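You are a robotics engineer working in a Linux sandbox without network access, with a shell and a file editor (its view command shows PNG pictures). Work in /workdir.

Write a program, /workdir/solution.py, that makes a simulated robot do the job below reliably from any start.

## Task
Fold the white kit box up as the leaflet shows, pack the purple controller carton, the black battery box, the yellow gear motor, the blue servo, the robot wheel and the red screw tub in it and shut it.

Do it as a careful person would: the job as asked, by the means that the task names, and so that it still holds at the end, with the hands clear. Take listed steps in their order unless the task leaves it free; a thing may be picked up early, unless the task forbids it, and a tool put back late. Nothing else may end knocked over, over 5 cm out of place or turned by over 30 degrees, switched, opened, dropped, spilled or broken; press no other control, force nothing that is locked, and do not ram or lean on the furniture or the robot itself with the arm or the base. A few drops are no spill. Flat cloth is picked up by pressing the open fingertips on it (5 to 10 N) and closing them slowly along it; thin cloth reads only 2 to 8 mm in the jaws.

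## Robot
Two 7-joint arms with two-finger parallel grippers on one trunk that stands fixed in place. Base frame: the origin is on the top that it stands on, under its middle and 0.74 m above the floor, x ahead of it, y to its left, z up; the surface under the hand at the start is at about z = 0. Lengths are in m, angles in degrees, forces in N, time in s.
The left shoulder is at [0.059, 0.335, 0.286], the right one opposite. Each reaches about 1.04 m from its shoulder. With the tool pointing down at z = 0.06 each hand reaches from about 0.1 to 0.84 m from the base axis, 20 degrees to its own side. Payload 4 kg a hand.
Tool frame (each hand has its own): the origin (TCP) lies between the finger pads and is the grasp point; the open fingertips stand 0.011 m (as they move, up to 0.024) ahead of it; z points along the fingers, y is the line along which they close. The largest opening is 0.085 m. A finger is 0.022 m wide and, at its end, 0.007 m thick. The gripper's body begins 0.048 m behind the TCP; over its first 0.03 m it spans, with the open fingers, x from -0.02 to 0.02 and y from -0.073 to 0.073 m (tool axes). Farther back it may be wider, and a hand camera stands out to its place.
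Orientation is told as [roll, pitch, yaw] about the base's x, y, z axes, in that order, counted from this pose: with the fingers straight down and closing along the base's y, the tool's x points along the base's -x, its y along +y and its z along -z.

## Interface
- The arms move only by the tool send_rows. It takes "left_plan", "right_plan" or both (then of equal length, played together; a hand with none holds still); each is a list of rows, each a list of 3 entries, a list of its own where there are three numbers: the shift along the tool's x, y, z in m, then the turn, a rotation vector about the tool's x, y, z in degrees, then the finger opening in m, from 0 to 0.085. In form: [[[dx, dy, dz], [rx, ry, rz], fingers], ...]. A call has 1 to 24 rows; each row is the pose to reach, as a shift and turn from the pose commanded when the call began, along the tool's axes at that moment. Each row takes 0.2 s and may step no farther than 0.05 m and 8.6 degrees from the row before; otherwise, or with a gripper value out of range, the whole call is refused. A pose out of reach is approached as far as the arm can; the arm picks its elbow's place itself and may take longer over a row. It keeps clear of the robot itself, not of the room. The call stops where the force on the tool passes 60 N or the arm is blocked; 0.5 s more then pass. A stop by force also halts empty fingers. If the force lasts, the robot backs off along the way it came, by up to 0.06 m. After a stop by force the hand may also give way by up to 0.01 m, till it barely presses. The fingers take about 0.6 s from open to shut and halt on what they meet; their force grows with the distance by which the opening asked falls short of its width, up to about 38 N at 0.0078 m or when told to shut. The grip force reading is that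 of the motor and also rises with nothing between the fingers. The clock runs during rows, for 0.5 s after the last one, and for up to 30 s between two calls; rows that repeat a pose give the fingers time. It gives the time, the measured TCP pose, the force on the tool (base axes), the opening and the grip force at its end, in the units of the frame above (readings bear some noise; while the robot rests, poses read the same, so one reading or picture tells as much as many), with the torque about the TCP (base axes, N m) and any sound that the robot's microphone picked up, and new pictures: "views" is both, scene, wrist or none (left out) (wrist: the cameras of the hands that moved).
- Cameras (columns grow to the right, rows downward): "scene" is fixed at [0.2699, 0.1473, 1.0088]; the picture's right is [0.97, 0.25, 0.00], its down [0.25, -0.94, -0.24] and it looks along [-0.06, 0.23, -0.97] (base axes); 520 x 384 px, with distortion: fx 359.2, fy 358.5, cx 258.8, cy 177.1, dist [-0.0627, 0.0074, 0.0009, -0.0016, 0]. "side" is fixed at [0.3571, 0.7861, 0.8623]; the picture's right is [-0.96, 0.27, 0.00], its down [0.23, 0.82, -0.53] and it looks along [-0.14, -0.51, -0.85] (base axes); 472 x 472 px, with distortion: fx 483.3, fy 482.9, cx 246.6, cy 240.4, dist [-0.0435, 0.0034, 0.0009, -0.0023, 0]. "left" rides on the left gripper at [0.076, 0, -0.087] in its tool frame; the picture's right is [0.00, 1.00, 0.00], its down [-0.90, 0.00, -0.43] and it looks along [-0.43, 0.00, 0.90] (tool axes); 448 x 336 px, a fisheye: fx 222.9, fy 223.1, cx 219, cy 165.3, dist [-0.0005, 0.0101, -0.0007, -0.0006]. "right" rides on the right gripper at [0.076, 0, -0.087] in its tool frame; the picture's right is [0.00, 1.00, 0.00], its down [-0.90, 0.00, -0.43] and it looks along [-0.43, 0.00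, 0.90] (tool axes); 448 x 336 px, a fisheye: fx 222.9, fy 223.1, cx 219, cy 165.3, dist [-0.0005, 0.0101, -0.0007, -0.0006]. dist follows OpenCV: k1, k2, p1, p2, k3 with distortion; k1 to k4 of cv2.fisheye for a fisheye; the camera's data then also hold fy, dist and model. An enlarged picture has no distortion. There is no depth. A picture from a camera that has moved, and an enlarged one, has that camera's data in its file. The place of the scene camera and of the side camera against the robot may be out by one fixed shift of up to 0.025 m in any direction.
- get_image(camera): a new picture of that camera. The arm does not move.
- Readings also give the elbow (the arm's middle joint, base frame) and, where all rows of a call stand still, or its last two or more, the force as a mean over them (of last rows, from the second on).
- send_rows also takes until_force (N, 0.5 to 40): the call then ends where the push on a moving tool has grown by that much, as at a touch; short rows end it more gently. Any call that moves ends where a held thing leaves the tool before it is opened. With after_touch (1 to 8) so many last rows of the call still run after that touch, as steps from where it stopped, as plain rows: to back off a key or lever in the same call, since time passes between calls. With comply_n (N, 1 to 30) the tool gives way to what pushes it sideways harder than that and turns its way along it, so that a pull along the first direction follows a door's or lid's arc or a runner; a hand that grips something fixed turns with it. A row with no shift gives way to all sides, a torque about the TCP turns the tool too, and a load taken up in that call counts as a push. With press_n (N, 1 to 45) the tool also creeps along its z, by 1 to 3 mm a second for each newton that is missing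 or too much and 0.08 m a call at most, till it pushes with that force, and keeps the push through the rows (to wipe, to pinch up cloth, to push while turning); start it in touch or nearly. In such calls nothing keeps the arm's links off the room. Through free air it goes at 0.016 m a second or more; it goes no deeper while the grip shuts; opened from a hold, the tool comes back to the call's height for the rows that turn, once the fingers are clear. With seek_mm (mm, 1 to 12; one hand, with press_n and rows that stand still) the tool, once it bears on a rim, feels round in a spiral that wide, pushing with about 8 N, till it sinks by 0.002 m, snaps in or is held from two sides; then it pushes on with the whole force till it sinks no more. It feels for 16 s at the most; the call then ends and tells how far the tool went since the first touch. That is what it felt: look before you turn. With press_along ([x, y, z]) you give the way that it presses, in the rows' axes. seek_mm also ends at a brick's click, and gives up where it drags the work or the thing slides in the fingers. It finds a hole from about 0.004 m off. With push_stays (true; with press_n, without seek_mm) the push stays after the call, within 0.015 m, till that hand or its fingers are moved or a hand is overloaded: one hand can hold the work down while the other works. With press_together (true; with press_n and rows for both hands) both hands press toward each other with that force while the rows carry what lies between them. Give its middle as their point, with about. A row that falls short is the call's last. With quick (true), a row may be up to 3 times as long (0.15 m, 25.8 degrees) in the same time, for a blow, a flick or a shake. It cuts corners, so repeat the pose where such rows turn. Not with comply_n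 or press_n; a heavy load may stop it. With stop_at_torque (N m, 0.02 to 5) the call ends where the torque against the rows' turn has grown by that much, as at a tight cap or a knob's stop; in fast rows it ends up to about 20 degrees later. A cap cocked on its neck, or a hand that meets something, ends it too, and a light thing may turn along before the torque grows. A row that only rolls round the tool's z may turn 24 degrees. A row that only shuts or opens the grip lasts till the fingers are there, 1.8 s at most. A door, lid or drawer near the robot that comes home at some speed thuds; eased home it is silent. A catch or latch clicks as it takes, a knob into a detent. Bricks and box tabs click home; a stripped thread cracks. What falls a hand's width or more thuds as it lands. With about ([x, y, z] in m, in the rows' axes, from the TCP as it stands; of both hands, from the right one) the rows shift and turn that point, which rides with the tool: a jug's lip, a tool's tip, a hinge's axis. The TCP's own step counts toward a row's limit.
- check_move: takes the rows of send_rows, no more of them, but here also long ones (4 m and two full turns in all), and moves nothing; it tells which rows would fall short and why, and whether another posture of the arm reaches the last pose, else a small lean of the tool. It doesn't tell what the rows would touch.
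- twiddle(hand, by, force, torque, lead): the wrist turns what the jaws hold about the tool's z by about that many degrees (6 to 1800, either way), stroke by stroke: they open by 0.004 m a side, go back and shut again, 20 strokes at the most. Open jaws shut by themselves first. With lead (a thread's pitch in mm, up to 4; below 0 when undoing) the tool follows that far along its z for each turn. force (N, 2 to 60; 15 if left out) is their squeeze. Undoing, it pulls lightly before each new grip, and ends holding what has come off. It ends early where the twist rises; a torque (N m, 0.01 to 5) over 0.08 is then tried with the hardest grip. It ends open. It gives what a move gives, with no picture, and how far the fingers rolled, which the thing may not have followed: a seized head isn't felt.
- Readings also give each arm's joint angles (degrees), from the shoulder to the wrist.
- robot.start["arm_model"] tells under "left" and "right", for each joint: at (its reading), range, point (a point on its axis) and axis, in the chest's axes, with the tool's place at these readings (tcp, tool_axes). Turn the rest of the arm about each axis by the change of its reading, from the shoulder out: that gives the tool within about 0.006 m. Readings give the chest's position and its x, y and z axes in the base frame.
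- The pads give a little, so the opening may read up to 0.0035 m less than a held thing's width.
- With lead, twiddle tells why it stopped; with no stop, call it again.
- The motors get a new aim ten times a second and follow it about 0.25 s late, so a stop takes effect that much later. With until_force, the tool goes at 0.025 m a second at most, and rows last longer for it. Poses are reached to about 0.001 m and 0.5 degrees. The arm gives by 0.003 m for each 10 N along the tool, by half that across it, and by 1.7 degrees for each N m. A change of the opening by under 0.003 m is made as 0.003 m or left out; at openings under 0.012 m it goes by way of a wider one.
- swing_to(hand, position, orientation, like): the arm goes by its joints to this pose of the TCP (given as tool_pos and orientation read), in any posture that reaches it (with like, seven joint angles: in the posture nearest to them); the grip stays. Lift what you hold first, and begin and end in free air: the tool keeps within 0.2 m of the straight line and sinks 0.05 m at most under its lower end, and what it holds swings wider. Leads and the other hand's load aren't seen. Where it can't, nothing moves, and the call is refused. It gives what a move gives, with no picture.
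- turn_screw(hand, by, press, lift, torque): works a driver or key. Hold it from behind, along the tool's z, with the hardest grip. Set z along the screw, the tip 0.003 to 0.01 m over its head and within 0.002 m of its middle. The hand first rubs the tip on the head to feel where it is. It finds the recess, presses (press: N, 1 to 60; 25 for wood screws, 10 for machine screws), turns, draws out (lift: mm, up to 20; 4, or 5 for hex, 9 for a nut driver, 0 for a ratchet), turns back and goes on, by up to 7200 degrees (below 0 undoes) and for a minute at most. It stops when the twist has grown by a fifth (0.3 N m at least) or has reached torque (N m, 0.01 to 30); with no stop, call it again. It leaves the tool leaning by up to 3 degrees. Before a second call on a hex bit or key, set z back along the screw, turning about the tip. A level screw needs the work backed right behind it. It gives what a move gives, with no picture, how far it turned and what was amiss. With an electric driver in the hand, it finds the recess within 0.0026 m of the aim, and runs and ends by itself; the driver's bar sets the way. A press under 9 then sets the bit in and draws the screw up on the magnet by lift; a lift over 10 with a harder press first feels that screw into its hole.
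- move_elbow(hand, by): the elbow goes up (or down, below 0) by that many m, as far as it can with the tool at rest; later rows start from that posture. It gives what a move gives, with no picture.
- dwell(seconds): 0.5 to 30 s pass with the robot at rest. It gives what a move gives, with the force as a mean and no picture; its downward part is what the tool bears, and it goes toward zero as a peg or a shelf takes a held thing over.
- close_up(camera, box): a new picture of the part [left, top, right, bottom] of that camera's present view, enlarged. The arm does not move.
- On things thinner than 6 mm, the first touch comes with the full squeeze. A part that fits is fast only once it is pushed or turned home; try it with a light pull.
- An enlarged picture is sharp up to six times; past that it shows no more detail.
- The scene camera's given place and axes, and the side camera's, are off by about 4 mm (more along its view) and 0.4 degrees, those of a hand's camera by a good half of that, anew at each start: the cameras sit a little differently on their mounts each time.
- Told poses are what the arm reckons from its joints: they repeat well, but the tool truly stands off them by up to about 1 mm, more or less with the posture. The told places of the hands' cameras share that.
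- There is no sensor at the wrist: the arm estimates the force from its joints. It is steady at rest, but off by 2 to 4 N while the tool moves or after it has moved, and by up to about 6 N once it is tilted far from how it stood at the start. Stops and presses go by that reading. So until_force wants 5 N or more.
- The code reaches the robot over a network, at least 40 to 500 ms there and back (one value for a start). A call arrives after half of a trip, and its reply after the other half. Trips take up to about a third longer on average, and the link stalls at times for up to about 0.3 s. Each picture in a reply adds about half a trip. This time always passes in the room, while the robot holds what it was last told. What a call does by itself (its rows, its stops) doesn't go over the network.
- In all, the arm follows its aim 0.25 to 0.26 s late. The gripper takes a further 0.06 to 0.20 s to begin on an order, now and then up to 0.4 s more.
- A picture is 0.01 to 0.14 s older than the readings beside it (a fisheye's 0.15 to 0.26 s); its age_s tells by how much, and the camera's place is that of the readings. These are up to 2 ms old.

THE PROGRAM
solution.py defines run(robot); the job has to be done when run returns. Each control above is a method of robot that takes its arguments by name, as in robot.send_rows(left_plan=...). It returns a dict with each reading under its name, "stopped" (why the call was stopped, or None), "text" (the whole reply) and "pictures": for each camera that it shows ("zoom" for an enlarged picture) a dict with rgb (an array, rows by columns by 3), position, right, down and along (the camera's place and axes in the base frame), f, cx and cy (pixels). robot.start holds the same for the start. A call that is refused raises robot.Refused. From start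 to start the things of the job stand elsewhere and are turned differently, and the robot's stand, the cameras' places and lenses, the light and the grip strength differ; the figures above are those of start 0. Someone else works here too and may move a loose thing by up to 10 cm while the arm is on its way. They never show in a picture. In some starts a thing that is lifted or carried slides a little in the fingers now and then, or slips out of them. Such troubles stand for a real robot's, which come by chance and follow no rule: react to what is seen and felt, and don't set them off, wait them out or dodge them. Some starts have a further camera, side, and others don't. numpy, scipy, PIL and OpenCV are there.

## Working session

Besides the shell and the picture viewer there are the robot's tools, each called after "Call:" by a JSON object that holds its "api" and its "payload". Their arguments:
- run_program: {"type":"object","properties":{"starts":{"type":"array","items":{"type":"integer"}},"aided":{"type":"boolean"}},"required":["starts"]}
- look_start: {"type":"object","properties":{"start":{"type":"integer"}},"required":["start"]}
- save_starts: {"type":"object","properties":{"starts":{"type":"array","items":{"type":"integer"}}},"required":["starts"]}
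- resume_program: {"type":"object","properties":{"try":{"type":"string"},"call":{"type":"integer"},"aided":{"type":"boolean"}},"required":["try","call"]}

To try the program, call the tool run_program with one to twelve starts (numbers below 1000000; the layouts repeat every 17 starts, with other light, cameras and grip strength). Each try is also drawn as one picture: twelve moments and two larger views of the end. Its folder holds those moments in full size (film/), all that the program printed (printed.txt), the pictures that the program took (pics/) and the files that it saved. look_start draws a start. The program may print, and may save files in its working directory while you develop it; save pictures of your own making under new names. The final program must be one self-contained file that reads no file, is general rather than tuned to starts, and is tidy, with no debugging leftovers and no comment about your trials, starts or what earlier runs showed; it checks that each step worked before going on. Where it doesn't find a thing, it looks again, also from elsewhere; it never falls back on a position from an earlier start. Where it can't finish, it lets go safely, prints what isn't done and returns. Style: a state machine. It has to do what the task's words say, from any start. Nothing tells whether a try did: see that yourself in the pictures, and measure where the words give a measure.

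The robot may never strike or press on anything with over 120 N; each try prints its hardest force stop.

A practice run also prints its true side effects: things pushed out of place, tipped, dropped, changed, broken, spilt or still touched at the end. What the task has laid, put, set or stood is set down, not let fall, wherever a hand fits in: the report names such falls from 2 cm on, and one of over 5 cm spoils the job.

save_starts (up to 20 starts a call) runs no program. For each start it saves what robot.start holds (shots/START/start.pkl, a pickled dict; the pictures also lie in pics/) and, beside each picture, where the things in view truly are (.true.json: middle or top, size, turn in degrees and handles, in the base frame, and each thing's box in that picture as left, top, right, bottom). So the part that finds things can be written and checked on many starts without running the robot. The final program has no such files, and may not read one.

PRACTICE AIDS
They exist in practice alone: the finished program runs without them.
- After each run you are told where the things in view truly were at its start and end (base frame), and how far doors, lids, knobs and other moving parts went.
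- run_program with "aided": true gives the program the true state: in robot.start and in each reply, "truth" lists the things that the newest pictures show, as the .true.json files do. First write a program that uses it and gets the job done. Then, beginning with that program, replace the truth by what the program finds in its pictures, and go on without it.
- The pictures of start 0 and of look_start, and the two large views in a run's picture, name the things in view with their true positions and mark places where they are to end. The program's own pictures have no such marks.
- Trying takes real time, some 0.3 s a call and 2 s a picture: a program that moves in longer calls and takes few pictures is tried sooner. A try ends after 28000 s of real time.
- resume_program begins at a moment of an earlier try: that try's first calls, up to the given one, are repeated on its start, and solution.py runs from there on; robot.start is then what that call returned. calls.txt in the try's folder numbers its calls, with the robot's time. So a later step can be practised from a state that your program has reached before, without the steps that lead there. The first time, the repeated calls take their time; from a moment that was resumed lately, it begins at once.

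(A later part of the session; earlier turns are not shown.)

```bash
cd /workdir && cat src/10_geometry.py src/33_steps.py
```

```text
import collections
import copy
import itertools
import re

import cv2
import numpy as np
from scipy import ndimage, optimize, sparse, spatial
from scipy.spatial.transform import Rotation

# ---------------------------------------------------------------- geometry

X, Y, Z = np.eye(3)
TOOL_DOWN = np.diag([-1.0, 1.0, -1.0])
HANDS = ("left", "right")
OTHER = {"left": "right", "right": "left"}


class Trouble(Exception):
    """A step did not work out."""


def vec(*values):
    return np.array(values, float)


def unit(v):
    return v / np.maximum(np.linalg.norm(v, axis=-1, keepdims=True), 1e-12)


def dot(a, b):
    return np.sum(a * b, -1)


def turn(axis, degrees):
    return Rotation.from_rotvec(unit(np.asarray(axis, float)) * np.radians(degrees)).as_matrix()


def wrap(degrees, period=360.0):
    return (degrees + period / 2) % period - period / 2


def polar(radius, degrees):
    return radius * np.cos(np.radians(degrees)), radius * np.sin(np.radians(degrees))


class Frame:
    """A rigid placement: origin and axes (columns) in the parent's frame."""

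    def __init__(self, origin=(0, 0, 0), axes=np.eye(3)):
        self.origin, self.axes = np.array(origin, float), np.array(axes, float)

    @classmethod
    def on_table(cls, x, y, yaw):
        return cls((x, y, 0), turn(Z, yaw))

    @property
    def yaw(self):
        return np.degrees(np.arctan2(self.axes[1, 0], self.axes[0, 0]))

    def __call__(self, points):
        return np.asarray(points, float) @ self.axes.T + self.origin

    def local(self, points):
        return (np.asarray(points, float) - self.origin) @ self.axes

    def __matmul__(self, other):
        return Frame(self(other.origin), self.axes @ other.axes)

    def moved(self, dx, dy, dyaw=0.0):
        return self @ Frame.on_table(dx, dy, dyaw)


def apart(a, b, points):
    return np.linalg.norm(a(points) - b(points), axis=-1).max()


class Block:
    """An obstacle: a box between two corners of a frame."""

    def __init__(self, frame, low, high):
        low, high = np.minimum(low, high), np.maximum(low, high)
        self.frame, self.half = Frame(frame((low + high) / 2), frame.axes), (high - low) / 2

    def distance(self, points):
        d = np.abs(self.frame.local(points)) - self.half
        out = np.maximum(d, 0)
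        return np.sqrt(np.einsum("...i,...i", out, out)) + np.minimum(d.max(-1), 0)


class Post:
    """An obstacle: an upright cylinder."""

    def __init__(self, x, y, radius, foot, top):
        self.x, self.y, self.radius, self.foot, self.top = x, y, radius, foot, top

    def distance(self, points):
        a = np.hypot(points[..., 0] - self.x, points[..., 1] - self.y) - self.radius
        b = np.maximum(points[..., 2] - self.top, self.foot - points[..., 2])
        return np.hypot(np.maximum(a, 0), np.maximum(b, 0)) + np.minimum(np.maximum(a, b), 0)


def clearance(obstacles, points, radii=0.0):
    """The least distance of spheres (last but one axis) from the obstacles."""
    least = np.full(points.shape[:-2], 1.0)
    for obstacle in obstacles:
        least = np.minimum(least, (obstacle.distance(points) - radii).min(-1, initial=1.0))
    return least


# ---------------------------------------------------------------- the blank
# Box frame: origin under the middle of the floor, x to the box's right, y towards the lid.

CARD = 0.0016
HALF_X, HALF_Y, HEIGHT = 0.101, 0.0745, 0.054


class Panel:
    """A piece of the blank: its parent, a point of its crease, the way it lies from there, its outline (mm)."""

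    def __init__(self, parent, crease, outward, outline):
        self.parent = parent
        self.outline = np.c_[np.array(outline, float) / 1000, np.full(len(outline), CARD / 2)]
        self.outward = vec(*outward, 0)
        self.crease = vec(crease[0] / 1000, crease[1] / 1000, CARD / 2)
        self.length = ((self.outline - self.crease) @ self.outward).max()
        self.hinge = Frame(self.crease * (1, 1, 0), np.c_[self.outward, np.cross(Z, self.outward), Z])

    def bend(self, degrees):
        axes = turn(np.cross(self.outward, Z), degrees)
        return Frame(self.crease - axes @ self.crease, axes)


def mirrored(half):
    return half + [(-x, y) for x, y in reversed(half)]


def blank_panels():
    panels = {
        "floor": Panel(None, (0, 0), (1, 0), mirrored([(101, -74.8), (101, 74.3)])),
        "front wall": Panel("floor", (0, -74.8), (0, -1), mirrored([(102, -74.8), (102, -127.8)])),
        "wall top": Panel("front wall", (0, -127.8), (0, -1), mirrored([(99, -127.8), (99, -132.6)])),
        "inner wall": Panel("wall top", (0, -132.6), (0, -1), mirrored(
            [(99, -132.6), (96, -184.7), (74, -184.7), (72, -186.7), (41, -186.7), (39, -184.7)])),
        "back wall": Panel("floor", (0, 74.3), (0, 1), mirrored([(101.7, 74.3), (101.7, 127.7)])),
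        "lid": Panel("back wall", (0, 127.7), (0, 1), mirrored([(97.3, 127.7), (97.3, 269.7)])),
        "tuck flap": Panel("lid", (0, 269.7), (0, 1), mirrored([(93.3, 269.7), (81.6, 315)])),
    }
    side = [(101, -72.5), (154.2, -72.5), (154.2, 72.5), (101, 72.5)]
    ear = [(103.4, 72.2), (152.6, 72.2), (152.6, 112.8), (142.8, 132.4), (103.4, 132.4)]
    wing = [(97.3, 134.3), (107.3, 136.8), (116.8, 143.2), (125, 153), (134.2, 167.3), (143.2, 184.8),
            (143.2, 248), (97.3, 266.3)]
    for name, s in (("left", -1), ("right", 1)):
        panels[name + " side"] = Panel("floor", (s * 101, 0), (s, 0), [(s * x, y) for x, y in side])
        for end, e in (("front", -1), ("back", 1)):
            panels[f"{name} {end} ear"] = Panel(name + " side", (s * 128, e * 72.2), (0, e),
                                                [(s * x, e * y) for x, y in ear])
        panels[name + " wing"] = Panel("lid", (s * 97.3, 216.5), (s, 0), [(s * x, y) for x, y in wing])
    return panels


PANELS = blank_panels()
FLOOR_CORNERS = PANELS["floor"].outline


def panel_frames(box, folds):
    """Where each panel is, for the box's frame and its creases' angles."""
    frames = {None: box}
    for name, panel in PANELS.items():
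        frames[name] = frames[panel.parent] @ panel.bend(folds.get(name, 0.0))
    return frames


def standing_blocks(box, folds, but=(), lowest=0.01):
    """The panels that are off the table, as obstacles."""
    frames = panel_frames(box, folds)
    return [Block(frames[name], panel.outline.min(0) - CARD / 2, panel.outline.max(0) + CARD / 2)
            for name, panel in PANELS.items()
            if name not in but and frames[name](panel.outline)[:, 2].max() > lowest]


def dense_outline(outline, step):
    ends = np.roll(outline, -1, 0)
    counts = np.ceil(np.linalg.norm(ends - outline, axis=1) / step).astype(int)
    return np.concatenate([np.linspace(a, b, n, endpoint=False) for a, b, n in zip(outline, ends, counts)])


RIMS = {name: dense_outline(panel.outline, 0.02) for name, panel in PANELS.items()}


def carried_by(name, creases):
    return name is not None and (name in creases or carried_by(PANELS[name].parent, creases))


def rim_points(box, folds, moved_by=("floor",)):
    frames = panel_frames(box, folds)
    return np.concatenate([frames[name](rim) for name, rim in RIMS.items() if carried_by(name, moved_by)])




# ---------------------------------------------------------------- the steps of the job

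def spots_on(name, xs, ys, price=0.0):
    middle = PANELS[name].outline.mean(0)
    return [(x, y, price + 0.02 * np.hypot(x - middle[0], y - middle[1])) for x in xs for y in ys]


FLOOR_SPOTS = spots_on("floor", (-0.075, -0.03, 0.03, 0.075), (-0.05, 0, 0.05))
BACK_SPOTS = spots_on("back wall", (-0.06, 0, 0.06), (0.105,), 0.004)
LID_SPOTS = spots_on("lid", (-0.075, -0.03, 0.03, 0.075), (0.15, 0.2, 0.25))

SIDES = ("left side", "right side")
EARS = ("left front ear", "right front ear", "left back ear", "right back ear")
LID_FLAPS = ("left wing", "right wing", "tuck flap")
STAGES = (SIDES, EARS, ("front wall",), ("inner wall",), LID_FLAPS, ("back wall",), tuple(KINDS), ("lid",))
LOCKED = dict.fromkeys(("wall top", "inner wall", "left front ear", "right front ear"), 90)


def outcomes(step):
    """The creases as a step may leave them; the last is how it should."""
    if step in SIDES:
        ears = [step[:-4] + end for end in ("front ear", "back ear")]
        return [{step: angle, **dict.fromkeys(ears, -38 * (angle > 50))} for angle in (0, 25, 45, 60, 73, 100, 86)]
    if step in ("front wall", "inner wall"):
        angles = {"front wall": ((0, 0, 0), (2, 12, 15), (15, 25, 10), (60, 35, 15), (45, 28, 10)),
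                  "inner wall": ((45, 28, 10), (48, 45, 45), (65, 55, 60), (90, 85, 95))}[step]
        return [dict(zip(("front wall", "wall top", "inner wall"), three)) for three in angles]
    if step == "lid":
        angles = ((22, 0, 60), (42, 15, 60), (45, 42, 60), (66, 48, 60), (84, 52, 58), (85, 68, 62), (88, 80, 75), (89, 91, 88))
        return [dict(zip(("back wall", "lid", "tuck flap"), three)) for three in angles]
    angles = {"ear": (-40, -20, 0, 25, 50, 115, 88), "wing": (0, 25, 50, 70, 105, 90), "flap": (0, 25, 40, 85, 65),
              "wall": (0, 35, 48, 22)}.get(step.split()[-1])
    return [{step: angle} for angle in angles] if angles else [{}]


def made(step, folds):
    """Whether the creases show that a step has worked."""
    if step == "inner wall":
        return folds["front wall"] > 78 and folds["wall top"] + folds["inner wall"] > 150
    if step == "lid":
        return folds["back wall"] > 80 and folds["back wall"] + folds["lid"] > 168
    return folds[step] > {"front wall": 30, "back wall": 12, "tuck flap": 48}.get(step, 62 if step in EARS else 79)


class Step:
    """What a step asks for: the options of the working and the holding hand, and the room that the card sweeps."""

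    def __init__(self, name, folds):
        self.name, words = name, name.split()
        if name in KINDS:
            changes = [{"floor": 0}]
            self.work, self.hold = stowing_strokes(KINDS[name], GRIP_LEANS, folds), None
        elif name in EARS:
            changes = [{name: angle} for angle in (-45, 0, 45, 90, 135, 175)]
            self.work = ear_strokes(*words[:2], folds)
            self.hold = holds(FLOOR_SPOTS + BACK_SPOTS, swept_blocks(folds, changes))
        elif name == "front wall":
            changes = [{"front wall": angle, "wall top": bend, "inner wall": 0.4 * bend}
                       for angle, bend in ((0, 12), (0, 50), (12, 12), (45, 50), (90, 50))]
            self.work, self.hold = curl_strokes(folds), holds(FLOOR_SPOTS, swept_blocks(folds, changes))
        elif name == "inner wall":
            changes = [{"front wall": 90, "wall top": angle, "inner wall": angle} for angle in (20, 45, 65, 90)]
            self.work, self.hold = lock_strokes(folds), seating_holds(swept_blocks(folds, changes))
        elif name == "back wall":
            changes = [{"floor": 0, "back wall": angle, "lid": 5} for angle in (0, 8, 30, 50, 70, 90)]
            self.work, self.hold = raise_strokes(), wall_holds(folds)
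        elif name == "lid":
            changes = [{"floor": 0, "back wall": angle, "lid": 5} for angle in (12, 30, 50, 70, 90)]
            self.work, self.hold = shut_strokes(folds), tuck_strokes()
        else:
            changes = [{name: angle} for angle in (20, 55, 90, 135, 172)]
            if name in SIDES:
                changes += [outcomes(name)[-1], {name: 165, words[0] + " front ear": -80, words[0] + " back ear": -80}]
            self.work = flatten_strokes(name, folds)
            self.hold = holds(FLOOR_SPOTS if name in SIDES else LID_SPOTS, swept_blocks(folds, changes))
        self.sweep = np.concatenate([rim_points(Frame(), {**folds, **change}, moved_by=change) for change in changes])
        self.backing = PANELS[name if name in SIDES + LID_FLAPS + ("front wall",) else "floor"].outline
        self.rough = self.work.thinned(16), self.hold and self.hold.thinned(110)
```

```bash
cd /workdir && cat src/20_planner.py
```

```text
# ---------------------------------------------------------------- arms and their planning

UPPER_ARM, FOREARM, WRIST_TO_TCP = 0.4208, 0.3143, 0.3095
ARM_FOOT = {"left": (0.06, 0.33), "right": (0.06, -0.33)}
SHOULDER_Z = 0.286
JOINT_LIMITS = np.radians([175, 126, 175, 145, 175, 117, 175])
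JOINT_GIVE, TOOL_GIVE = vec(1.1, 1.2, 0.75, 0.9, 0, 0, 0) / 1000, 0.00027
FINGER_HALF_WIDTH, FINGER_THICKNESS, WIDEST = 0.011, 0.007, 0.085
FAST, EASY, SLOW, CREEP = 0.04, 0.012, 0.005, 0.003
MAST = Frame((0, 0, 0.115), turn(Y, -15.6))
POLE = [Post(0, 0, 0.047, 0, 0.085), Block(MAST, vec(-0.019, -0.019, 0), vec(0.019, 0.022, 1.0)),
        Block(Frame(), vec(-0.115, -0.035, 0.07), vec(0.055, 0.03, 0.115))]
ARM_BASE = {hand: [Post(x, y, 0.049, 0, 0.2), Post(x, y, 0.068, 0.2, 0.335)] for hand, (x, y) in ARM_FOOT.items()}
STAND = POLE + ARM_BASE["left"] + ARM_BASE["right"]

# The hand and wrist as spheres in the tool's frame: x, y, z, radius.
HAND_BODY = np.array([
    (0, 0, -0.088, 0.036), (0, 0, -0.12, 0.041), (0, 0, -0.155, 0.042), (0, 0, -0.195, 0.042),
    (0, 0, -0.235, 0.043), (0, 0, -0.272, 0.046), (0, 0, -WRIST_TO_TCP, 0.056), (0.082, 0, -0.095, 0.024),
    (0.062, -0.028, -0.15, 0.023), (0.062, 0.028, -0.15, 0.023), (-0.046, 0, -0.108, 0.024)])
TIPS = 4
UPPER_STEPS, FORE_STEPS = np.linspace(0.25, 1, 6), np.linspace(0.18, 0.84, 5)
LIMB_RADII = np.r_[np.full(5, 0.052), 0.066, np.full(5, 0.048)]
HAND_RADII = np.r_[np.repeat([0.009, 0.011, 0.014, 0.019, 0.017], 2), HAND_BODY[:, 3]]
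ARM_RADII = np.r_[HAND_RADII, LIMB_RADII]


def tip_ahead(width):
    """How far the fingertips stand ahead of the TCP at this opening."""
    sine = (width / 2 - 0.0057) / 0.0575
    return 0.011 + 0.0575 * (np.sqrt(1 - sine * sine) - 0.7654)


def hand_spheres(position, axes, width):
    """Centres of the hand's spheres; the first TIPS of them are the fingertips."""
    width = np.asarray(width, float)
    half, tip, opening = width / 2, tip_ahead(width), width / WIDEST
    finger = [(half + 0.002, tip - 0.009), (half + 0.004, tip - 0.024), (half + 0.013, tip - 0.042),
              (half * 0.6 + 0.024, tip - 0.062), (0.049 + 0.007 * opening, -0.064 - 0.02 * opening)]
    local = np.stack([np.stack([0 * y, s * y, z], -1) for y, z in finger for s in (-1, 1)], -2)
    body = np.broadcast_to(HAND_BODY[:, :3], width.shape + (len(HAND_BODY), 3))
    return np.concatenate([local, body], -2) @ np.swapaxes(axes, -1, -2) + position[..., None, :]


def limb_spheres(shoulder, elbow, wrist):
    upper = shoulder + UPPER_STEPS[:, None] * (elbow - shoulder)[..., None, :]
    fore = elbow[..., None, :] + FORE_STEPS[:, None] * (wrist - elbow)[..., None, :]
    return np.concatenate([upper, fore], -2)


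def gap_between(spheres, others, other_radii):
    """The least distance of each arm posture (spheres) from a cloud of other spheres."""
    a, b = spheres.reshape(-1, 3).astype(np.float32), others.reshape(-1, 3).astype(np.float32)
    squares = (a * a).sum(1)[:, None] + (b * b).sum(1) - 2 * a @ b.T
    reach = np.resize(other_radii, len(b)).astype(np.float32)
    nearest = (np.sqrt(np.maximum(squares, 0)) - reach).min(1)
    return (nearest.reshape(spheres.shape[:-1]) - ARM_RADII).min(-1)


def signed_angle(a, b, axis):
    return np.arctan2(dot(np.cross(a, b), axis), dot(a, b))


class Arm:
    """Kinematics of one arm."""

    def __init__(self, hand, start):
        model, chest = start["arm_model"][hand], np.array(start["chest position"])
        self.hand, self.shoulder = hand, vec(*ARM_FOOT[hand], SHOULDER_Z)
        self.zero, self.points = np.radians(model["at"]), np.array(model["point"]) + chest
        self.pivots, self.tcp = unit(np.array(model["axis"])), np.array(model["tcp"]) + chest
        self.tool = Rotation.from_matrix(np.array(model["tool_axes"]).T).as_matrix()
        twist = -np.sign(self.pivots[0, 2])
        self.signs = vec(twist, 1, twist, 1, twist, 1, twist)

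    def forward(self, joints):
        """TCP, tool axes and each joint's point and axis for rows of joint angles."""
        count = len(joints)
        axes, shift, points, pivots = np.tile(np.eye(3), (count, 1, 1)), np.zeros((count, 3)), [], []
        for point, pivot, angles in zip(self.points, self.pivots, (joints - self.zero).T):
            points.append(axes @ point + shift)
            pivots.append(axes @ pivot)
            axes = axes @ Rotation.from_rotvec(angles[:, None] * pivot).as_matrix()
            shift = points[-1] - axes @ point
        return axes @ self.tcp + shift, axes @ self.tool, np.stack(points, 1), np.stack(pivots, 1)

    def give(self, joints):
        """How far the tool yields for each newton (3 by 3) in this posture."""
        tcp, _, points, pivots = (a[0] for a in self.forward(joints[None]))
        levers = np.cross(pivots, tcp - points).T
        return (levers * JOINT_GIVE) @ levers.T + TOOL_GIVE * np.eye(3)

    def spheres(self, joints, width):
        position, axes, points, _ = self.forward(joints)
        return np.concatenate([hand_spheres(position, axes, np.full(len(joints), width)),
                               limb_spheres(self.shoulder, points[:, 3], points[:, 5])], -2)

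    def posture(self, wrist, axes, swivel):
        """Near joint angles and the elbow's place, for an elbow turned so far from its highest place."""
        span = np.linalg.norm(wrist - self.shoulder, axis=-1, keepdims=True)
        line, reach = unit(wrist - self.shoulder), np.clip(span, 0.15, UPPER_ARM + FOREARM - 1e-3)
        side = unit(np.cross(Z, line))
        out = np.cos(swivel)[..., None] * np.cross(line, side) + np.sin(swivel)[..., None] * side
        along = (UPPER_ARM ** 2 - FOREARM ** 2 + reach ** 2) / (2 * reach)
        elbow = self.shoulder + along * line + np.sqrt(np.maximum(UPPER_ARM ** 2 - along ** 2, 0)) * out
        upper, fore, tool = unit(elbow - self.shoulder), unit(wrist - elbow), axes[..., 2]
        pivot4 = unit(np.cross(upper, fore))
        pivot2, pivot6 = unit(np.cross(Z, upper)), unit(np.cross(fore, tool))
        pivot2 = pivot2 * np.where(dot(pivot2, pivot4) < -0.3, -1, 1)[..., None]
        pivot6 = pivot6 * np.where(dot(pivot6, pivot4) < -0.3, -1, 1)[..., None]
        return self.signs * np.stack([
            np.arctan2(pivot2[..., 0], pivot2[..., 1]), signed_angle(Z, upper, pivot2),
            signed_angle(pivot2, pivot4, upper), signed_angle(upper, fore, pivot4),
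            signed_angle(pivot4, pivot6, fore), signed_angle(fore, tool, pivot6),
            signed_angle(pivot6, -axes[..., 1], tool)], -1), elbow

    def inverse(self, position, axes, swivel):
        """For ways of poses: near joint angles, the limbs' spheres and the room left in the joints (as a length).

        The elbow drifts from its first swivel as it does in rows, where the joints move as little as they can."""
        wrist = position - axes[..., 2] * WRIST_TO_TCP
        joints, elbow = self.posture(wrist, axes, swivel)
        if joints.shape[1] > 1:
            swing = wrap(self.posture(wrist, axes, swivel + 0.05)[0] - joints, 2 * np.pi) / 0.05
            swing, steps = (swing[:, 1:] + swing[:, :-1]) / 2, wrap(np.diff(joints, axis=1), 2 * np.pi)
            drift = np.cumsum(-dot(swing, steps) / dot(swing, swing), 1)
            joints, elbow = self.posture(wrist, axes, swivel + np.pad(drift, ((0, 0), (1, 0))))
        room = ((JOINT_LIMITS - np.abs(joints)) * (0.1, 0.1, 0.1, 0.2, 0.1, 0.15, 0.09)).min(-1)
        room = np.minimum(room, UPPER_ARM + FOREARM - 0.008 - np.linalg.norm(wrist - self.shoulder, axis=-1))
        room = np.minimum(room, 0.1 * (joints[..., 5] * np.sign(joints[..., :1, 5]) - 0.2))
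        return joints, limb_spheres(self.shoulder, elbow, wrist), room

    def refine(self, joints, position, axes):
        """The joint angles next to these that reach the pose exactly."""
        for _ in range(8):
            tcp, tool, points, pivots = (a[0] for a in self.forward(joints[None]))
            error = np.r_[position - tcp, 0.3 * Rotation.from_matrix(axes @ tool.T).as_rotvec()]
            jacobian = np.r_[np.cross(pivots, tcp - points).T, 0.3 * pivots.T]
            joints = joints + jacobian.T @ np.linalg.solve(jacobian @ jacobian.T + 2e-4 * np.eye(6), error)
        return joints


class Stroke:
    """A way for the fingertips: rows of x, y, z, opening, pace (m a row) and, where it bears down, the force;
    the tool's axes for all rows or for each."""

    def __init__(self, rows, axes, price=0.0, **note):
        self.rows = np.array([(*row, 0.0)[:6] for row in rows], float)
        self.axes, self.price, self.note = np.broadcast_to(axes, (len(rows), 3, 3)), price, note

    def placed(self, frame):
        return Stroke(np.c_[frame(self.rows[:, :3]), self.rows[:, 3:]], frame.axes @ self.axes, self.price, **self.note)

    @property
    def positions(self):
        return self.rows[:, :3] - tip_ahead(self.rows[:, 3:4]) * self.axes[:, :, 2]

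    def poses(self, first=0, last=None):
        return [Pose(p, axes, *row[3:]) for p, axes, row in zip(self.positions, self.axes, self.rows)][first:last]

    def key_rows(self, apart=0.03):
        """The rows that stand for the whole way."""
        marks, keys = np.c_[self.rows[:, :4], 0.1 * self.axes[:, :, 2]], {0, len(self.rows) - 1}
        while True:
            distance = np.linalg.norm(marks[:, None] - marks[sorted(keys)], axis=-1).min(1)
            if distance.max() < apart:
                return sorted(keys)
            keys.add(int(distance.argmax()))


Pose = collections.namedtuple("Pose", "position axes width pace load", defaults=[FAST, 0.0])


class Options:
    """Strokes of one kind in the frame of the work, stacked for trying them all at once."""

    def __init__(self, strokes):
        keys = strokes[0].key_rows()
        self.strokes = np.array(strokes, object)
        self.positions = np.array([stroke.positions[keys] for stroke in strokes])
        self.axes = np.array([stroke.axes[keys] for stroke in strokes])
        self.prices = np.array([stroke.price for stroke in strokes])
        self.spheres = hand_spheres(self.positions, self.axes, [stroke.rows[keys, 3] for stroke in strokes])
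        self.room = (self.spheres[..., TIPS + 2:, 2] - HAND_RADII[TIPS + 2:]).min((1, 2)) + 0.012

    def avoiding(self, obstacles, keys=slice(None), allowance=0.016, weight=1):
        """Take obstacles into account that keep their place in the frame of the work."""
        gap = clearance(obstacles, self.spheres[:, keys], HAND_RADII)
        self.room = np.minimum(self.room, weight * gap.min(1) + allowance)
        return self

    def over(self, table, frame):
        """The options whose fingertips come down well within the table."""
        backed = copy.copy(self)
        backed.room = np.minimum(self.room, -table.distance(frame(self.spheres[:, 1:, 0]) * (1, 1, 0)).max(1) - 0.006)
        return backed

    def thinned(self, count):
        """A few of the options that differ most from each other."""
        good = np.flatnonzero(self.room > LEAST_ROOM)
        marks = self.spheres[good, -1][:, [0, 16, 17]].reshape(len(good), 9)
        chosen, distance = [], 1.0 - self.prices[good]
        while len(chosen) < min(count, len(good)):
            chosen.append(np.argmax(distance - 4 * self.prices[good]))
            distance = np.minimum(distance, np.linalg.norm(marks - marks[chosen[-1]], axis=1))
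        few, index = copy.copy(self), good[chosen]
        for name in ("strokes", "positions", "axes", "prices", "spheres", "room"):
            setattr(few, name, getattr(self, name)[index])
        return few

    def carried(self, frames):
        """The options in the base frame, with their last pose taken along through frames and lifted off there."""
        moving = copy.copy(self)
        parts = [(frames[0], slice(None))] + [(frame, slice(-1, None)) for frame in frames[1:]] + [(frames[-1], slice(1))]
        moving.positions = np.concatenate([frame(self.positions[:, part]) for frame, part in parts], 1)
        moving.axes = np.concatenate([frame.axes @ self.axes[:, part] for frame, part in parts], 1)
        moving.spheres = np.concatenate([frame(self.spheres[:, part]) for frame, part in parts], 1)
        return moving


ENOUGH_ROOM, SWING_ROOM, LEAST_ROOM, HIGHEST_HAND = 0.03, 0.022, 0.008, 0.82
SWIVELS = np.radians([0, -18, 18, -38, 38])

# A stroke (in the frame of the work) as one arm can follow it.
Choice = collections.namedtuple("Choice", "hand stroke joints spheres room price")


def merit(room, price):
    return np.minimum(room, ENOUGH_ROOM) - price


class Survey:
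    """The choices that one arm has, the best first."""

    def __init__(self, hand, *columns):
        self.hand, self.columns = hand, columns
        self.strokes, self.joints, self.spheres, self.room, self.price = columns

    def __len__(self):
        return len(self.room)

    def __getitem__(self, i):
        return Choice(self.hand, *(column[i] for column in self.columns))

    def only(self, index):
        return Survey(self.hand, *(column[index] for column in self.columns))

    def spread(self, most, apart):
        """The first choices that differ clearly in fingertip, wrist, camera or elbow."""
        marks = self.spheres[:, -1, [0, 16, 17, len(HAND_RADII) + 5]] * np.array([1, 1, 0.6, 0.5])[:, None]
        marks = np.concatenate([marks, self.spheres[:, 1, [0, 16]]], 1)
        free, chosen = np.ones(len(marks), bool), []
        while free.any() and len(chosen) < most:
            chosen.append(np.argmax(free))
            free &= np.linalg.norm(marks - marks[chosen[-1]], axis=-1).max(-1) > apart
        return self.only(chosen)

    def partner(self, other):
        """The choice that goes best with one of the other arm, and the merit of the two."""
        gap = gap_between(self.spheres, other.spheres, ARM_RADII).min(1) - 0.008
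        merits = merit(np.minimum(np.minimum(self.room, other.room), gap), self.price + other.price)
        return merits.max(), self[merits.argmax()]


class Planner:
    """Chooses hands, leans and elbows that keep clear of the room and of each other."""

    def __init__(self, start):
        self.arms = {hand: Arm(hand, start) for hand in HANDS}
        self.things, self.shunned = {}, {hand: [] for hand in HANDS}
        self.random = np.random.default_rng(0)

    def without(self, *names):
        """The same planner, blind to things that are to be touched."""
        other = copy.copy(self)
        other.things = {name: thing for name, thing in self.things.items() if name not in names}
        return other

    @property
    def room(self):
        return list(self.things.values())

    def survey(self, hand, options, frame, joints_now=None):
        """All that one arm can do of the options."""
        index = np.flatnonzero(options.room > LEAST_ROOM)
        hands = frame(options.spheres[index])
        room = np.minimum(options.room[index], clearance(self.room + STAND, hands, HAND_RADII).min(1, initial=1))
        keep = room > LEAST_ROOM
        count = len(SWIVELS)
        index, hands, room = (np.repeat(a[keep], count, 0) for a in (index, hands, room))
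        swivel = np.tile(SWIVELS, len(index) // count)
        joints, limbs, slack = self.arms[hand].inverse(
            frame(options.positions[index]), frame.axes @ options.axes[index], swivel[:, None])
        jumps = np.abs(np.diff(joints, axis=1)).max((1, 2), initial=0)
        room = np.minimum(room, np.minimum(slack.min(1, initial=1), 0.1 * (1.1 - jumps)))
        keep = room > LEAST_ROOM
        index, hands, room, swivel, joints, limbs = (a[keep] for a in (index, hands, room, swivel, joints, limbs))
        room = np.minimum(room, clearance(self.room + POLE + ARM_BASE[OTHER[hand]], limbs, LIMB_RADII).min(1, initial=1))
        price = options.prices[index] + 0.004 * np.abs(swivel)
        if joints_now is not None:
            price = price + 0.002 * np.abs(joints[:, 0] - joints_now[hand]).max(-1, initial=0)
            for posture in self.shunned[hand]:
                price = price + 0.01 * np.exp(-np.sum((joints[:, 0] - posture) ** 2, -1) / 0.6)
        order = np.argsort(-merit(room, price))
        survey = Survey(hand, options.strokes[index], joints, np.concatenate([hands, limbs], -2), room, price)
        return survey.only(order[room[order] > LEAST_ROOM])

    def alone(self, options, frame, joints_now=None, hands=HANDS):
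        """The best way for a single hand, or None."""
        surveys = [self.survey(hand, options, frame, joints_now) for hand in hands]
        return max((survey[0] for survey in surveys if survey), key=lambda c: merit(c.room, c.price), default=None)

    def together(self, work, hold, frame, joints_now=None, tries=8):
        """The best working and holding hand for a step: (merit, worker, holder), or None."""
        best = None
        for hand in HANDS:
            workers = self.survey(hand, work, frame, joints_now)
            if not workers:
                continue
            holders = self.survey(OTHER[hand], hold, frame, joints_now)
            if not holders:
                continue
            workers, holders = (survey.spread(25 * tries, 0.02) for survey in (workers, holders))
            for worker in workers.spread(tries, 0.07):
                if best and merit(worker.room, worker.price) < best[0]:
                    break
                holder = holders.partner(worker)[1]
                value, worker = workers.partner(holder)
                if value + worker.price + holder.price > LEAST_ROOM and (not best or value > best[0]):
                    best = (value, worker, holder)
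        return best

    def gaps(self, hand, joints, width, obstacles, other):
        """How much room an arm has in each of some postures."""
        spheres = self.arms[hand].spheres(joints, width)
        gripper, upper_arm = spheres[:, :len(HAND_RADII)], spheres[:, len(HAND_RADII):len(HAND_RADII) + 4]
        own = np.linalg.norm(gripper[:, :, None] - upper_arm[:, None], axis=-1) - HAND_RADII[:, None] - LIMB_RADII[0]
        return np.minimum.reduce([
            clearance(self.room + POLE + ARM_BASE[OTHER[hand]] + obstacles, spheres, ARM_RADII),
            gap_between(spheres, other, ARM_RADII) - 0.008, clearance(ARM_BASE[hand], gripper, HAND_RADII), own.min((1, 2)),
            (spheres[..., 2] - ARM_RADII).min(-1) - 0.02, HIGHEST_HAND - gripper[..., 2].max(-1)])

    def rests(self, hand, joints_now, obstacles, keep_off):
        """Raised postures that are out of the way: the handiest, then those that are farther off."""
        now = joints_now[hand]
        joints = np.radians([(j1, j2, 0, j4, 0, min(180 - j2 - j4, 100), 0) for j1 in range(-160, 161, 16)
                             for j2, j4 in ((-35, 120), (-15, 100), (5, 85), (20, 70))]) + now * np.eye(7)[6]
        gap = self.gaps(hand, joints, WIDEST, obstacles, keep_off)
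        apart = gap_between(self.arms[hand].spheres(joints, WIDEST), keep_off, ARM_RADII)
        costs = np.abs(joints - now).max(1) - 6 * np.minimum(gap, 0.08) + 99 * (gap < 0.035)
        picks = dict.fromkeys(np.argmin(costs - 10 * np.minimum(apart, wanted)) for wanted in (0.1, 0.2, 0.35))
        return [joints[i] for i in picks if gap[i] >= 0.035]


class Router:
    """Finds an arm's way between two postures, while the other arm stands still."""

    def __init__(self, planner, hand, start, goal, *scene):
        self.arm, self.random, self.ends = planner.arms[hand], planner.random, np.array([start, goal])
        self.gaps = lambda joints: planner.gaps(hand, joints, *scene)
        self.end_gaps = self.gaps(self.ends)

    def towards(self, a, b):
        """The last free posture on the straight way from a to b."""
        way = np.linspace(a, b, int(np.abs(b - a).sum() / 0.06) + 3)
        off_ends = np.abs(way[:, None] - self.ends).max(-1)
        blocked = self.gaps(way) < np.minimum((self.end_gaps - 0.003 + 0.04 * off_ends).min(1), SWING_ROOM)
        return way[max(blocked.argmax() - 2, 0)] if blocked.any() else b

    def grow(self, rounds):
        """Grow a tree of postures from each end till the two meet; each posture is kept with its way from the root."""
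        trees = [[[end]] for end in self.ends]
        for count in range(rounds):
            aim = self.ends[count // 2 % 2] + self.random.uniform(0, 1) * (self.ends.mean(0) - self.ends[count // 2 % 2])
            aim = aim + self.random.normal(0, 0.4 + min(count / 150, 0.8), 7) - 0.15 * vec(0, 1, 0, 1, 0, 0, 0)
            aim, ways = np.clip(aim, 0.12 - JOINT_LIMITS, JOINT_LIMITS - 0.12), []
            aim[3] = max(aim[3], 0.3)
            for tree in trees[::(-1) ** count]:
                way = tree[np.argmin(np.linalg.norm([way[-1] for way in tree] - aim, axis=1))]
                reached = self.towards(way[-1], aim)
                ways.append(way + [reached])
                if np.abs(reached - way[-1]).max() > 0.08:
                    tree.append(ways[-1])
                met, aim = reached is aim, reached
            if met:
                return (ways[0] + ways[1][-2::-1])[::(-1) ** count]
        return None

    def shortened(self, way):
        for _ in range(40):
            marks = np.r_[0, np.cumsum(np.linalg.norm(np.diff(way, axis=0), axis=1) + 1e-9)]
            cuts = np.sort(np.clip(self.random.uniform(-0.3, 1.3, 2), 0, 1)) * marks[-1]
            a, b = np.array([np.interp(cuts, marks, angles) for angles in np.transpose(way)]).T
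            kept = [p for p, mark in zip(way, marks) if mark < cuts[0]] + [a, b] + [p for p, mark in zip(way, marks) if mark > cuts[1]]
            if len(kept) <= len(way) and self.towards(a, b) is b:
                way = kept
        return way

    def legs(self, a, b):
        """A straight way in parts over which the tool neither strays nor sinks much."""
        tips = self.arm.forward(np.linspace(a, b, 9))[0]
        stray = np.linalg.norm(tips - np.linspace(tips[0], tips[-1], 9), axis=1).max()
        if stray < 0.15 and min(tips[0, 2], tips[-1, 2]) - tips[:, 2].min() < 0.03:
            return [b]
        return self.legs(a, (a + b) / 2) + self.legs((a + b) / 2, b)

    def route(self, rounds):
        """Postures to swing through, or None."""
        way = list(self.ends)
        if self.end_gaps[1] < 0:
            return None
        if self.towards(*way) is not way[1]:
            way = self.grow(rounds)
            way = way and self.shortened(way)
        return way and [posture for a, b in zip(way, way[1:]) for posture in self.legs(a, b)]
```

```bash
cd /workdir && cat src/35_placing.py
```

```text
# ---------------------------------------------------------------- where the box should lie

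GOOD_MERIT, CARD_MARGIN = 0.008, 0.007
PIXEL, CELL, YAW_STEP = 0.0025, 5, 5.0
SWING_ARM, LONG_CARRY = 0.2, 0.48
LONGEST_DRAG, DRAG_SLIP = 0.1, 1.5


def slide_frames(start, goal, step=0.02):
    """The box's frames on a straight way from start to goal."""
    swing = wrap(goal.yaw - start.yaw)
    count = int(max(np.linalg.norm(goal.origin - start.origin), 0.3 * np.radians(abs(swing))) / step) + 2
    return [Frame.on_table(*(start.origin + share * (goal.origin - start.origin))[:2], start.yaw + share * swing)
            for share in np.linspace(0, 1, count)]


def frames_along(corners, step):
    return corners[:1] + [frame for a, b in zip(corners, corners[1:]) for frame in slide_frames(a, b, step)[1:]]


class Lattice:
    """Places and turns of the box all over the table, and the shortest free slide to each of them."""

    def __init__(self, box, room, table, rim, may_turn):
        self.base, self.border = Frame(box.origin, table.frame.axes), int(0.36 / PIXEL)
        self.yaws = box.yaw - self.base.yaw + (np.arange(-200, 201, YAW_STEP) if may_turn else np.zeros(1))
        ends = np.array([[-1], [1]]) * (table.half[:2] - 0.06) - table.frame.local(box.origin)[:2]
        first, last = (np.array([np.minimum(ends[0], 0), np.maximum(ends[1], 0)]) / (CELL * PIXEL)).astype(int)
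        self.span, home = CELL * (last - first) + 1, (len(self.yaws) // 2, *-first)
        ticks = [np.arange(CELL * a - self.border, CELL * b + self.border + 1) * PIXEL for a, b in zip(first, last)]
        ground = self.base(np.stack(np.meshgrid(*ticks, [0.006], indexing="ij"), -1))
        self.low, self.footing = clearance(room, ground), -table.distance(ground[:, :, 0])
        self.high = np.minimum(self.low, clearance(STAND, ground))
        self.room = self.room_for(np.r_[rim, RIMS["floor"] + 0.01 * Z], FLOOR_CORNERS)
        passable = self.room >= CARD_MARGIN
        near_home = tuple(slice(max(i - 2, 0), i + 3) for i in home)
        passable[near_home] |= self.room[near_home] >= self.room[home]
        regions = ndimage.label(passable, np.ones((3, 3, 3)))[0]
        self.nodes = np.argwhere(regions == regions[home])
        self.marks = (self.nodes - home) * (SWING_ARM * np.radians(YAW_STEP), CELL * PIXEL, CELL * PIXEL)
        pairs = spatial.cKDTree(self.nodes).query_pairs(1.8, output_type="ndarray").T
        tight = 1 + 150 * np.maximum(0.02 - self.at_nodes(self.room), 0)
        lengths = np.linalg.norm(self.marks[pairs[0]] - self.marks[pairs[1]], axis=1) * tight[pairs].mean(0)
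        graph = sparse.coo_matrix((lengths, pairs), (len(self.nodes),) * 2)
        start = np.abs(self.marks).sum(1).argmin()
        self.way, self.before = sparse.csgraph.dijkstra(graph, False, start, True)

    def at_nodes(self, volume):
        return volume[tuple(self.nodes.T)]

    def least_under(self, field, points):
        least = np.ones((len(self.yaws), *(self.span // CELL + 1)))
        points = points[np.unique((points[:, :2] / 0.008).round(), axis=0, return_index=True)[1]]
        for layer, yaw in zip(least, self.yaws):
            for i, j, _ in (points @ turn(Z, yaw).T / PIXEL).round().astype(int) + self.border:
                np.minimum(layer, field[i:i + self.span[0]:CELL, j:j + self.span[1]:CELL], out=layer)
        return least

    def room_for(self, points, backed):
        """The room round card points, flat ones passing under the robot's feet, and the table left round others."""
        raised = points[:, 2] > 0.006
        return np.minimum.reduce([self.least_under(self.low, points[~raised]), self.least_under(self.high, points[raised]),
                                  self.least_under(self.footing, backed)])

    def frame(self, node):
        return self.base.moved(*self.marks[node, 1:], self.yaws[self.nodes[node, 0]])

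    def around(self, frame, radius):
        swing = SWING_ARM * np.radians(wrap(self.yaws[self.nodes[:, 0]] + self.base.yaw - frame.yaw))
        offsets = np.c_[swing, self.marks[:, 1:] - self.base.local(frame.origin)[:2]]
        return np.flatnonzero(np.linalg.norm(offsets, axis=1) < radius)

    def path(self, node):
        """The corners of the slide to a node."""
        chain = [node]
        while self.before[chain[-1]] >= 0:
            chain.append(self.before[chain[-1]])
        chain, corners = chain[::-1], [0]
        room = self.at_nodes(self.room)[chain]
        while corners[-1] < len(chain) - 1:
            a = corners[-1]
            for b in range(len(chain) - 1, a, -1):
                line = np.linspace(self.nodes[chain[a]], self.nodes[chain[b]], 2 * (b - a) + 1)
                passed = ndimage.map_coordinates(self.room, line.T, order=1, mode="nearest").min()
                if b == a + 1 or (passed > min(room[a:b + 1].min(), 0.02) - 0.002 and abs(line[-1, 0] - line[0, 0]) < 20):
                    corners.append(b)
                    break
        return [self.frame(chain[i]) for i in corners]


class Placer:
    """Judges where on the table the box gives the arms room for what comes next."""

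    def __init__(self, planner):
        self.planner, self.table, self.ahead, folds = planner, None, {}, {}
        self.tray, self.goal, self.pickers = None, None, dict.fromkeys(KINDS, HANDS)
        self.failures = collections.defaultdict(list)
        for name in itertools.chain(*STAGES):
            self.ahead[name] = Step(name, folds)
            folds.update(outcomes(name)[-1])

    def plan(self, step, box, joints_now=None, rough=False):
        """The hands' parts in a step where the box lies: (merit, worker, holder), or None."""
        sweep = box(step.sweep)
        room = min(clearance(self.planner.room, sweep), clearance(STAND, sweep[sweep[:, 2] > 0.006]))
        failures = sum(apart(box, other, FLOOR_CORNERS) < 0.02 for other in self.failures[step.name])
        if room < 0.005 or failures > 1 or self.table.distance(box(step.backing)).max() > 0:
            return None
        work, hold = step.rough if rough else (step.work, step.hold)
        if hold:
            plan = self.planner.together(work, hold.over(self.table, box), box, joints_now, 2 if rough else 8)
        else:
            choice = self.planner.alone(work, box, joints_now, self.pickers.get(step.name, HANDS))
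            plan = choice and (merit(choice.room, choice.price), choice, None)
        return plan and (min(plan[0], room + 0.002), *plan[1:])

    def prospect(self, box, stages, rough):
        """About how many of the coming steps can be made where the box lies, the roomy ones counting more."""
        total = 0.0
        for stage in stages:
            plans = [self.plan(self.ahead[name], box, rough=rough) for name in stage]
            merits = np.array([plan[0] for plan in plans if plan and plan[0] > 0])
            total += np.minimum(0.2 + 70 * merits, 0.8 + 12 * merits).sum() * (0.3 if stage[0] in KINDS else 1)
            rough = True
            if len(merits) < len(stage):
                break
        return total

    def goals(self, lattice, stages, toil):
        """Nodes of the lattice at which the job can go on, the best first; the search widens till it finds a good one."""
        fits = [lattice.room_for(self.ahead[name].sweep, self.ahead[name].backing) for name in stages[0]]
        fits = np.clip([lattice.at_nodes(np.minimum(fit, lattice.room)) - 0.004 for fit in fits], 0, 0.012).sum(0)
        rated = {}

        def rate(nodes, count, reach=1.0):
            nodes = np.array([node for node in nodes if fits[node] > 0 and node not in rated], int)
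            chance = fits[nodes] * np.exp(-toil[nodes] / reach)
            for node in nodes[np.argsort(self.planner.random.exponential(size=len(nodes)) / chance)[:count]]:
                rated[node] = self.prospect(lattice.frame(node), stages, True)
            return sorted((node for node in rated if rated[node] > 0), key=lambda node: toil[node] - rated[node])

        if self.goal:
            rate(lattice.around(self.goal, 0.02), 8)
        for count, reach in ((70, 0.3), (140, 0.6), (400, 3.0), (1200, 9.0)):
            best = rate(range(len(fits)), count, reach)
            for rank in (2, 1, 0, 0)[max(3 - len(best), 0):] if best else ():
                best = rate(lattice.around(lattice.frame(best[rank]), 0.035), 8)
            if best and rated[best[0]] > 0.8 - count / 1000:
                break
        return best

    def first_leg(self, frames, grips, joints_now):
        """The part of a slide that one grip can take, if other grips can take the rest: (frames, choice), or None."""
        for count in dict.fromkeys(max(2, round(share * len(frames))) for share in (1, 0.8, 0.6, 0.4, 0.2)):
            part = frames[:count]
            choice = self.planner.alone(grips.carried(part[:-1:2] + part[-1:]), Frame(), joints_now)
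            if choice:
                return (part, choice) if count == len(frames) or self.first_leg(frames[count - 1:], grips, None) else None
        return None

    def first_drag(self, frames, joints_now):
        """The part of a straight slide that one pressing fingertip can take: (frames, choice), or None."""
        for share in (1, 0.7, 0.4):
            part = frames[:max(2, round(share * min(len(frames), LONGEST_DRAG / 0.01 + 1)))]
            overshot = Frame(part[0].origin + DRAG_SLIP * (part[-1].origin - part[0].origin), part[0].axes)
            choice = self.planner.alone(holds(FLOOR_SPOTS, []).carried([part[0], overshot]), Frame(), joints_now)
            if choice:
                return part, choice
        return None

    def move(self, box, folds, stages, joints_now=None):
        """The best slide for the coming steps, as far as one hold can take it: (frames, choice), or None."""
        grips, failed = wall_grips(folds), []
        lattice = Lattice(box, self.planner.room, self.table, rim_points(Frame(), folds), grips is not None)
        carry = np.linalg.norm(lattice.marks[:, 1:] - lattice.base.local(self.tray.origin)[:2], axis=1)
        toil = (2 if grips else 5) * lattice.way + 15 * np.maximum(carry - LONG_CARRY, 0)
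        for node in self.goals(lattice, stages, toil):
            if len(failed) < 12 and lattice.way[node] > 0 and not any(node in near for near in failed):
                corners, self.goal = lattice.path(node), lattice.frame(node)
                leg = (self.first_leg(frames_along(corners, 0.02), grips, joints_now) if grips
                       else self.first_drag(frames_along(corners[:2], 0.01), joints_now))
                if leg:
                    return leg
                failed.append(lattice.around(self.goal, 0.03))
        return None
```

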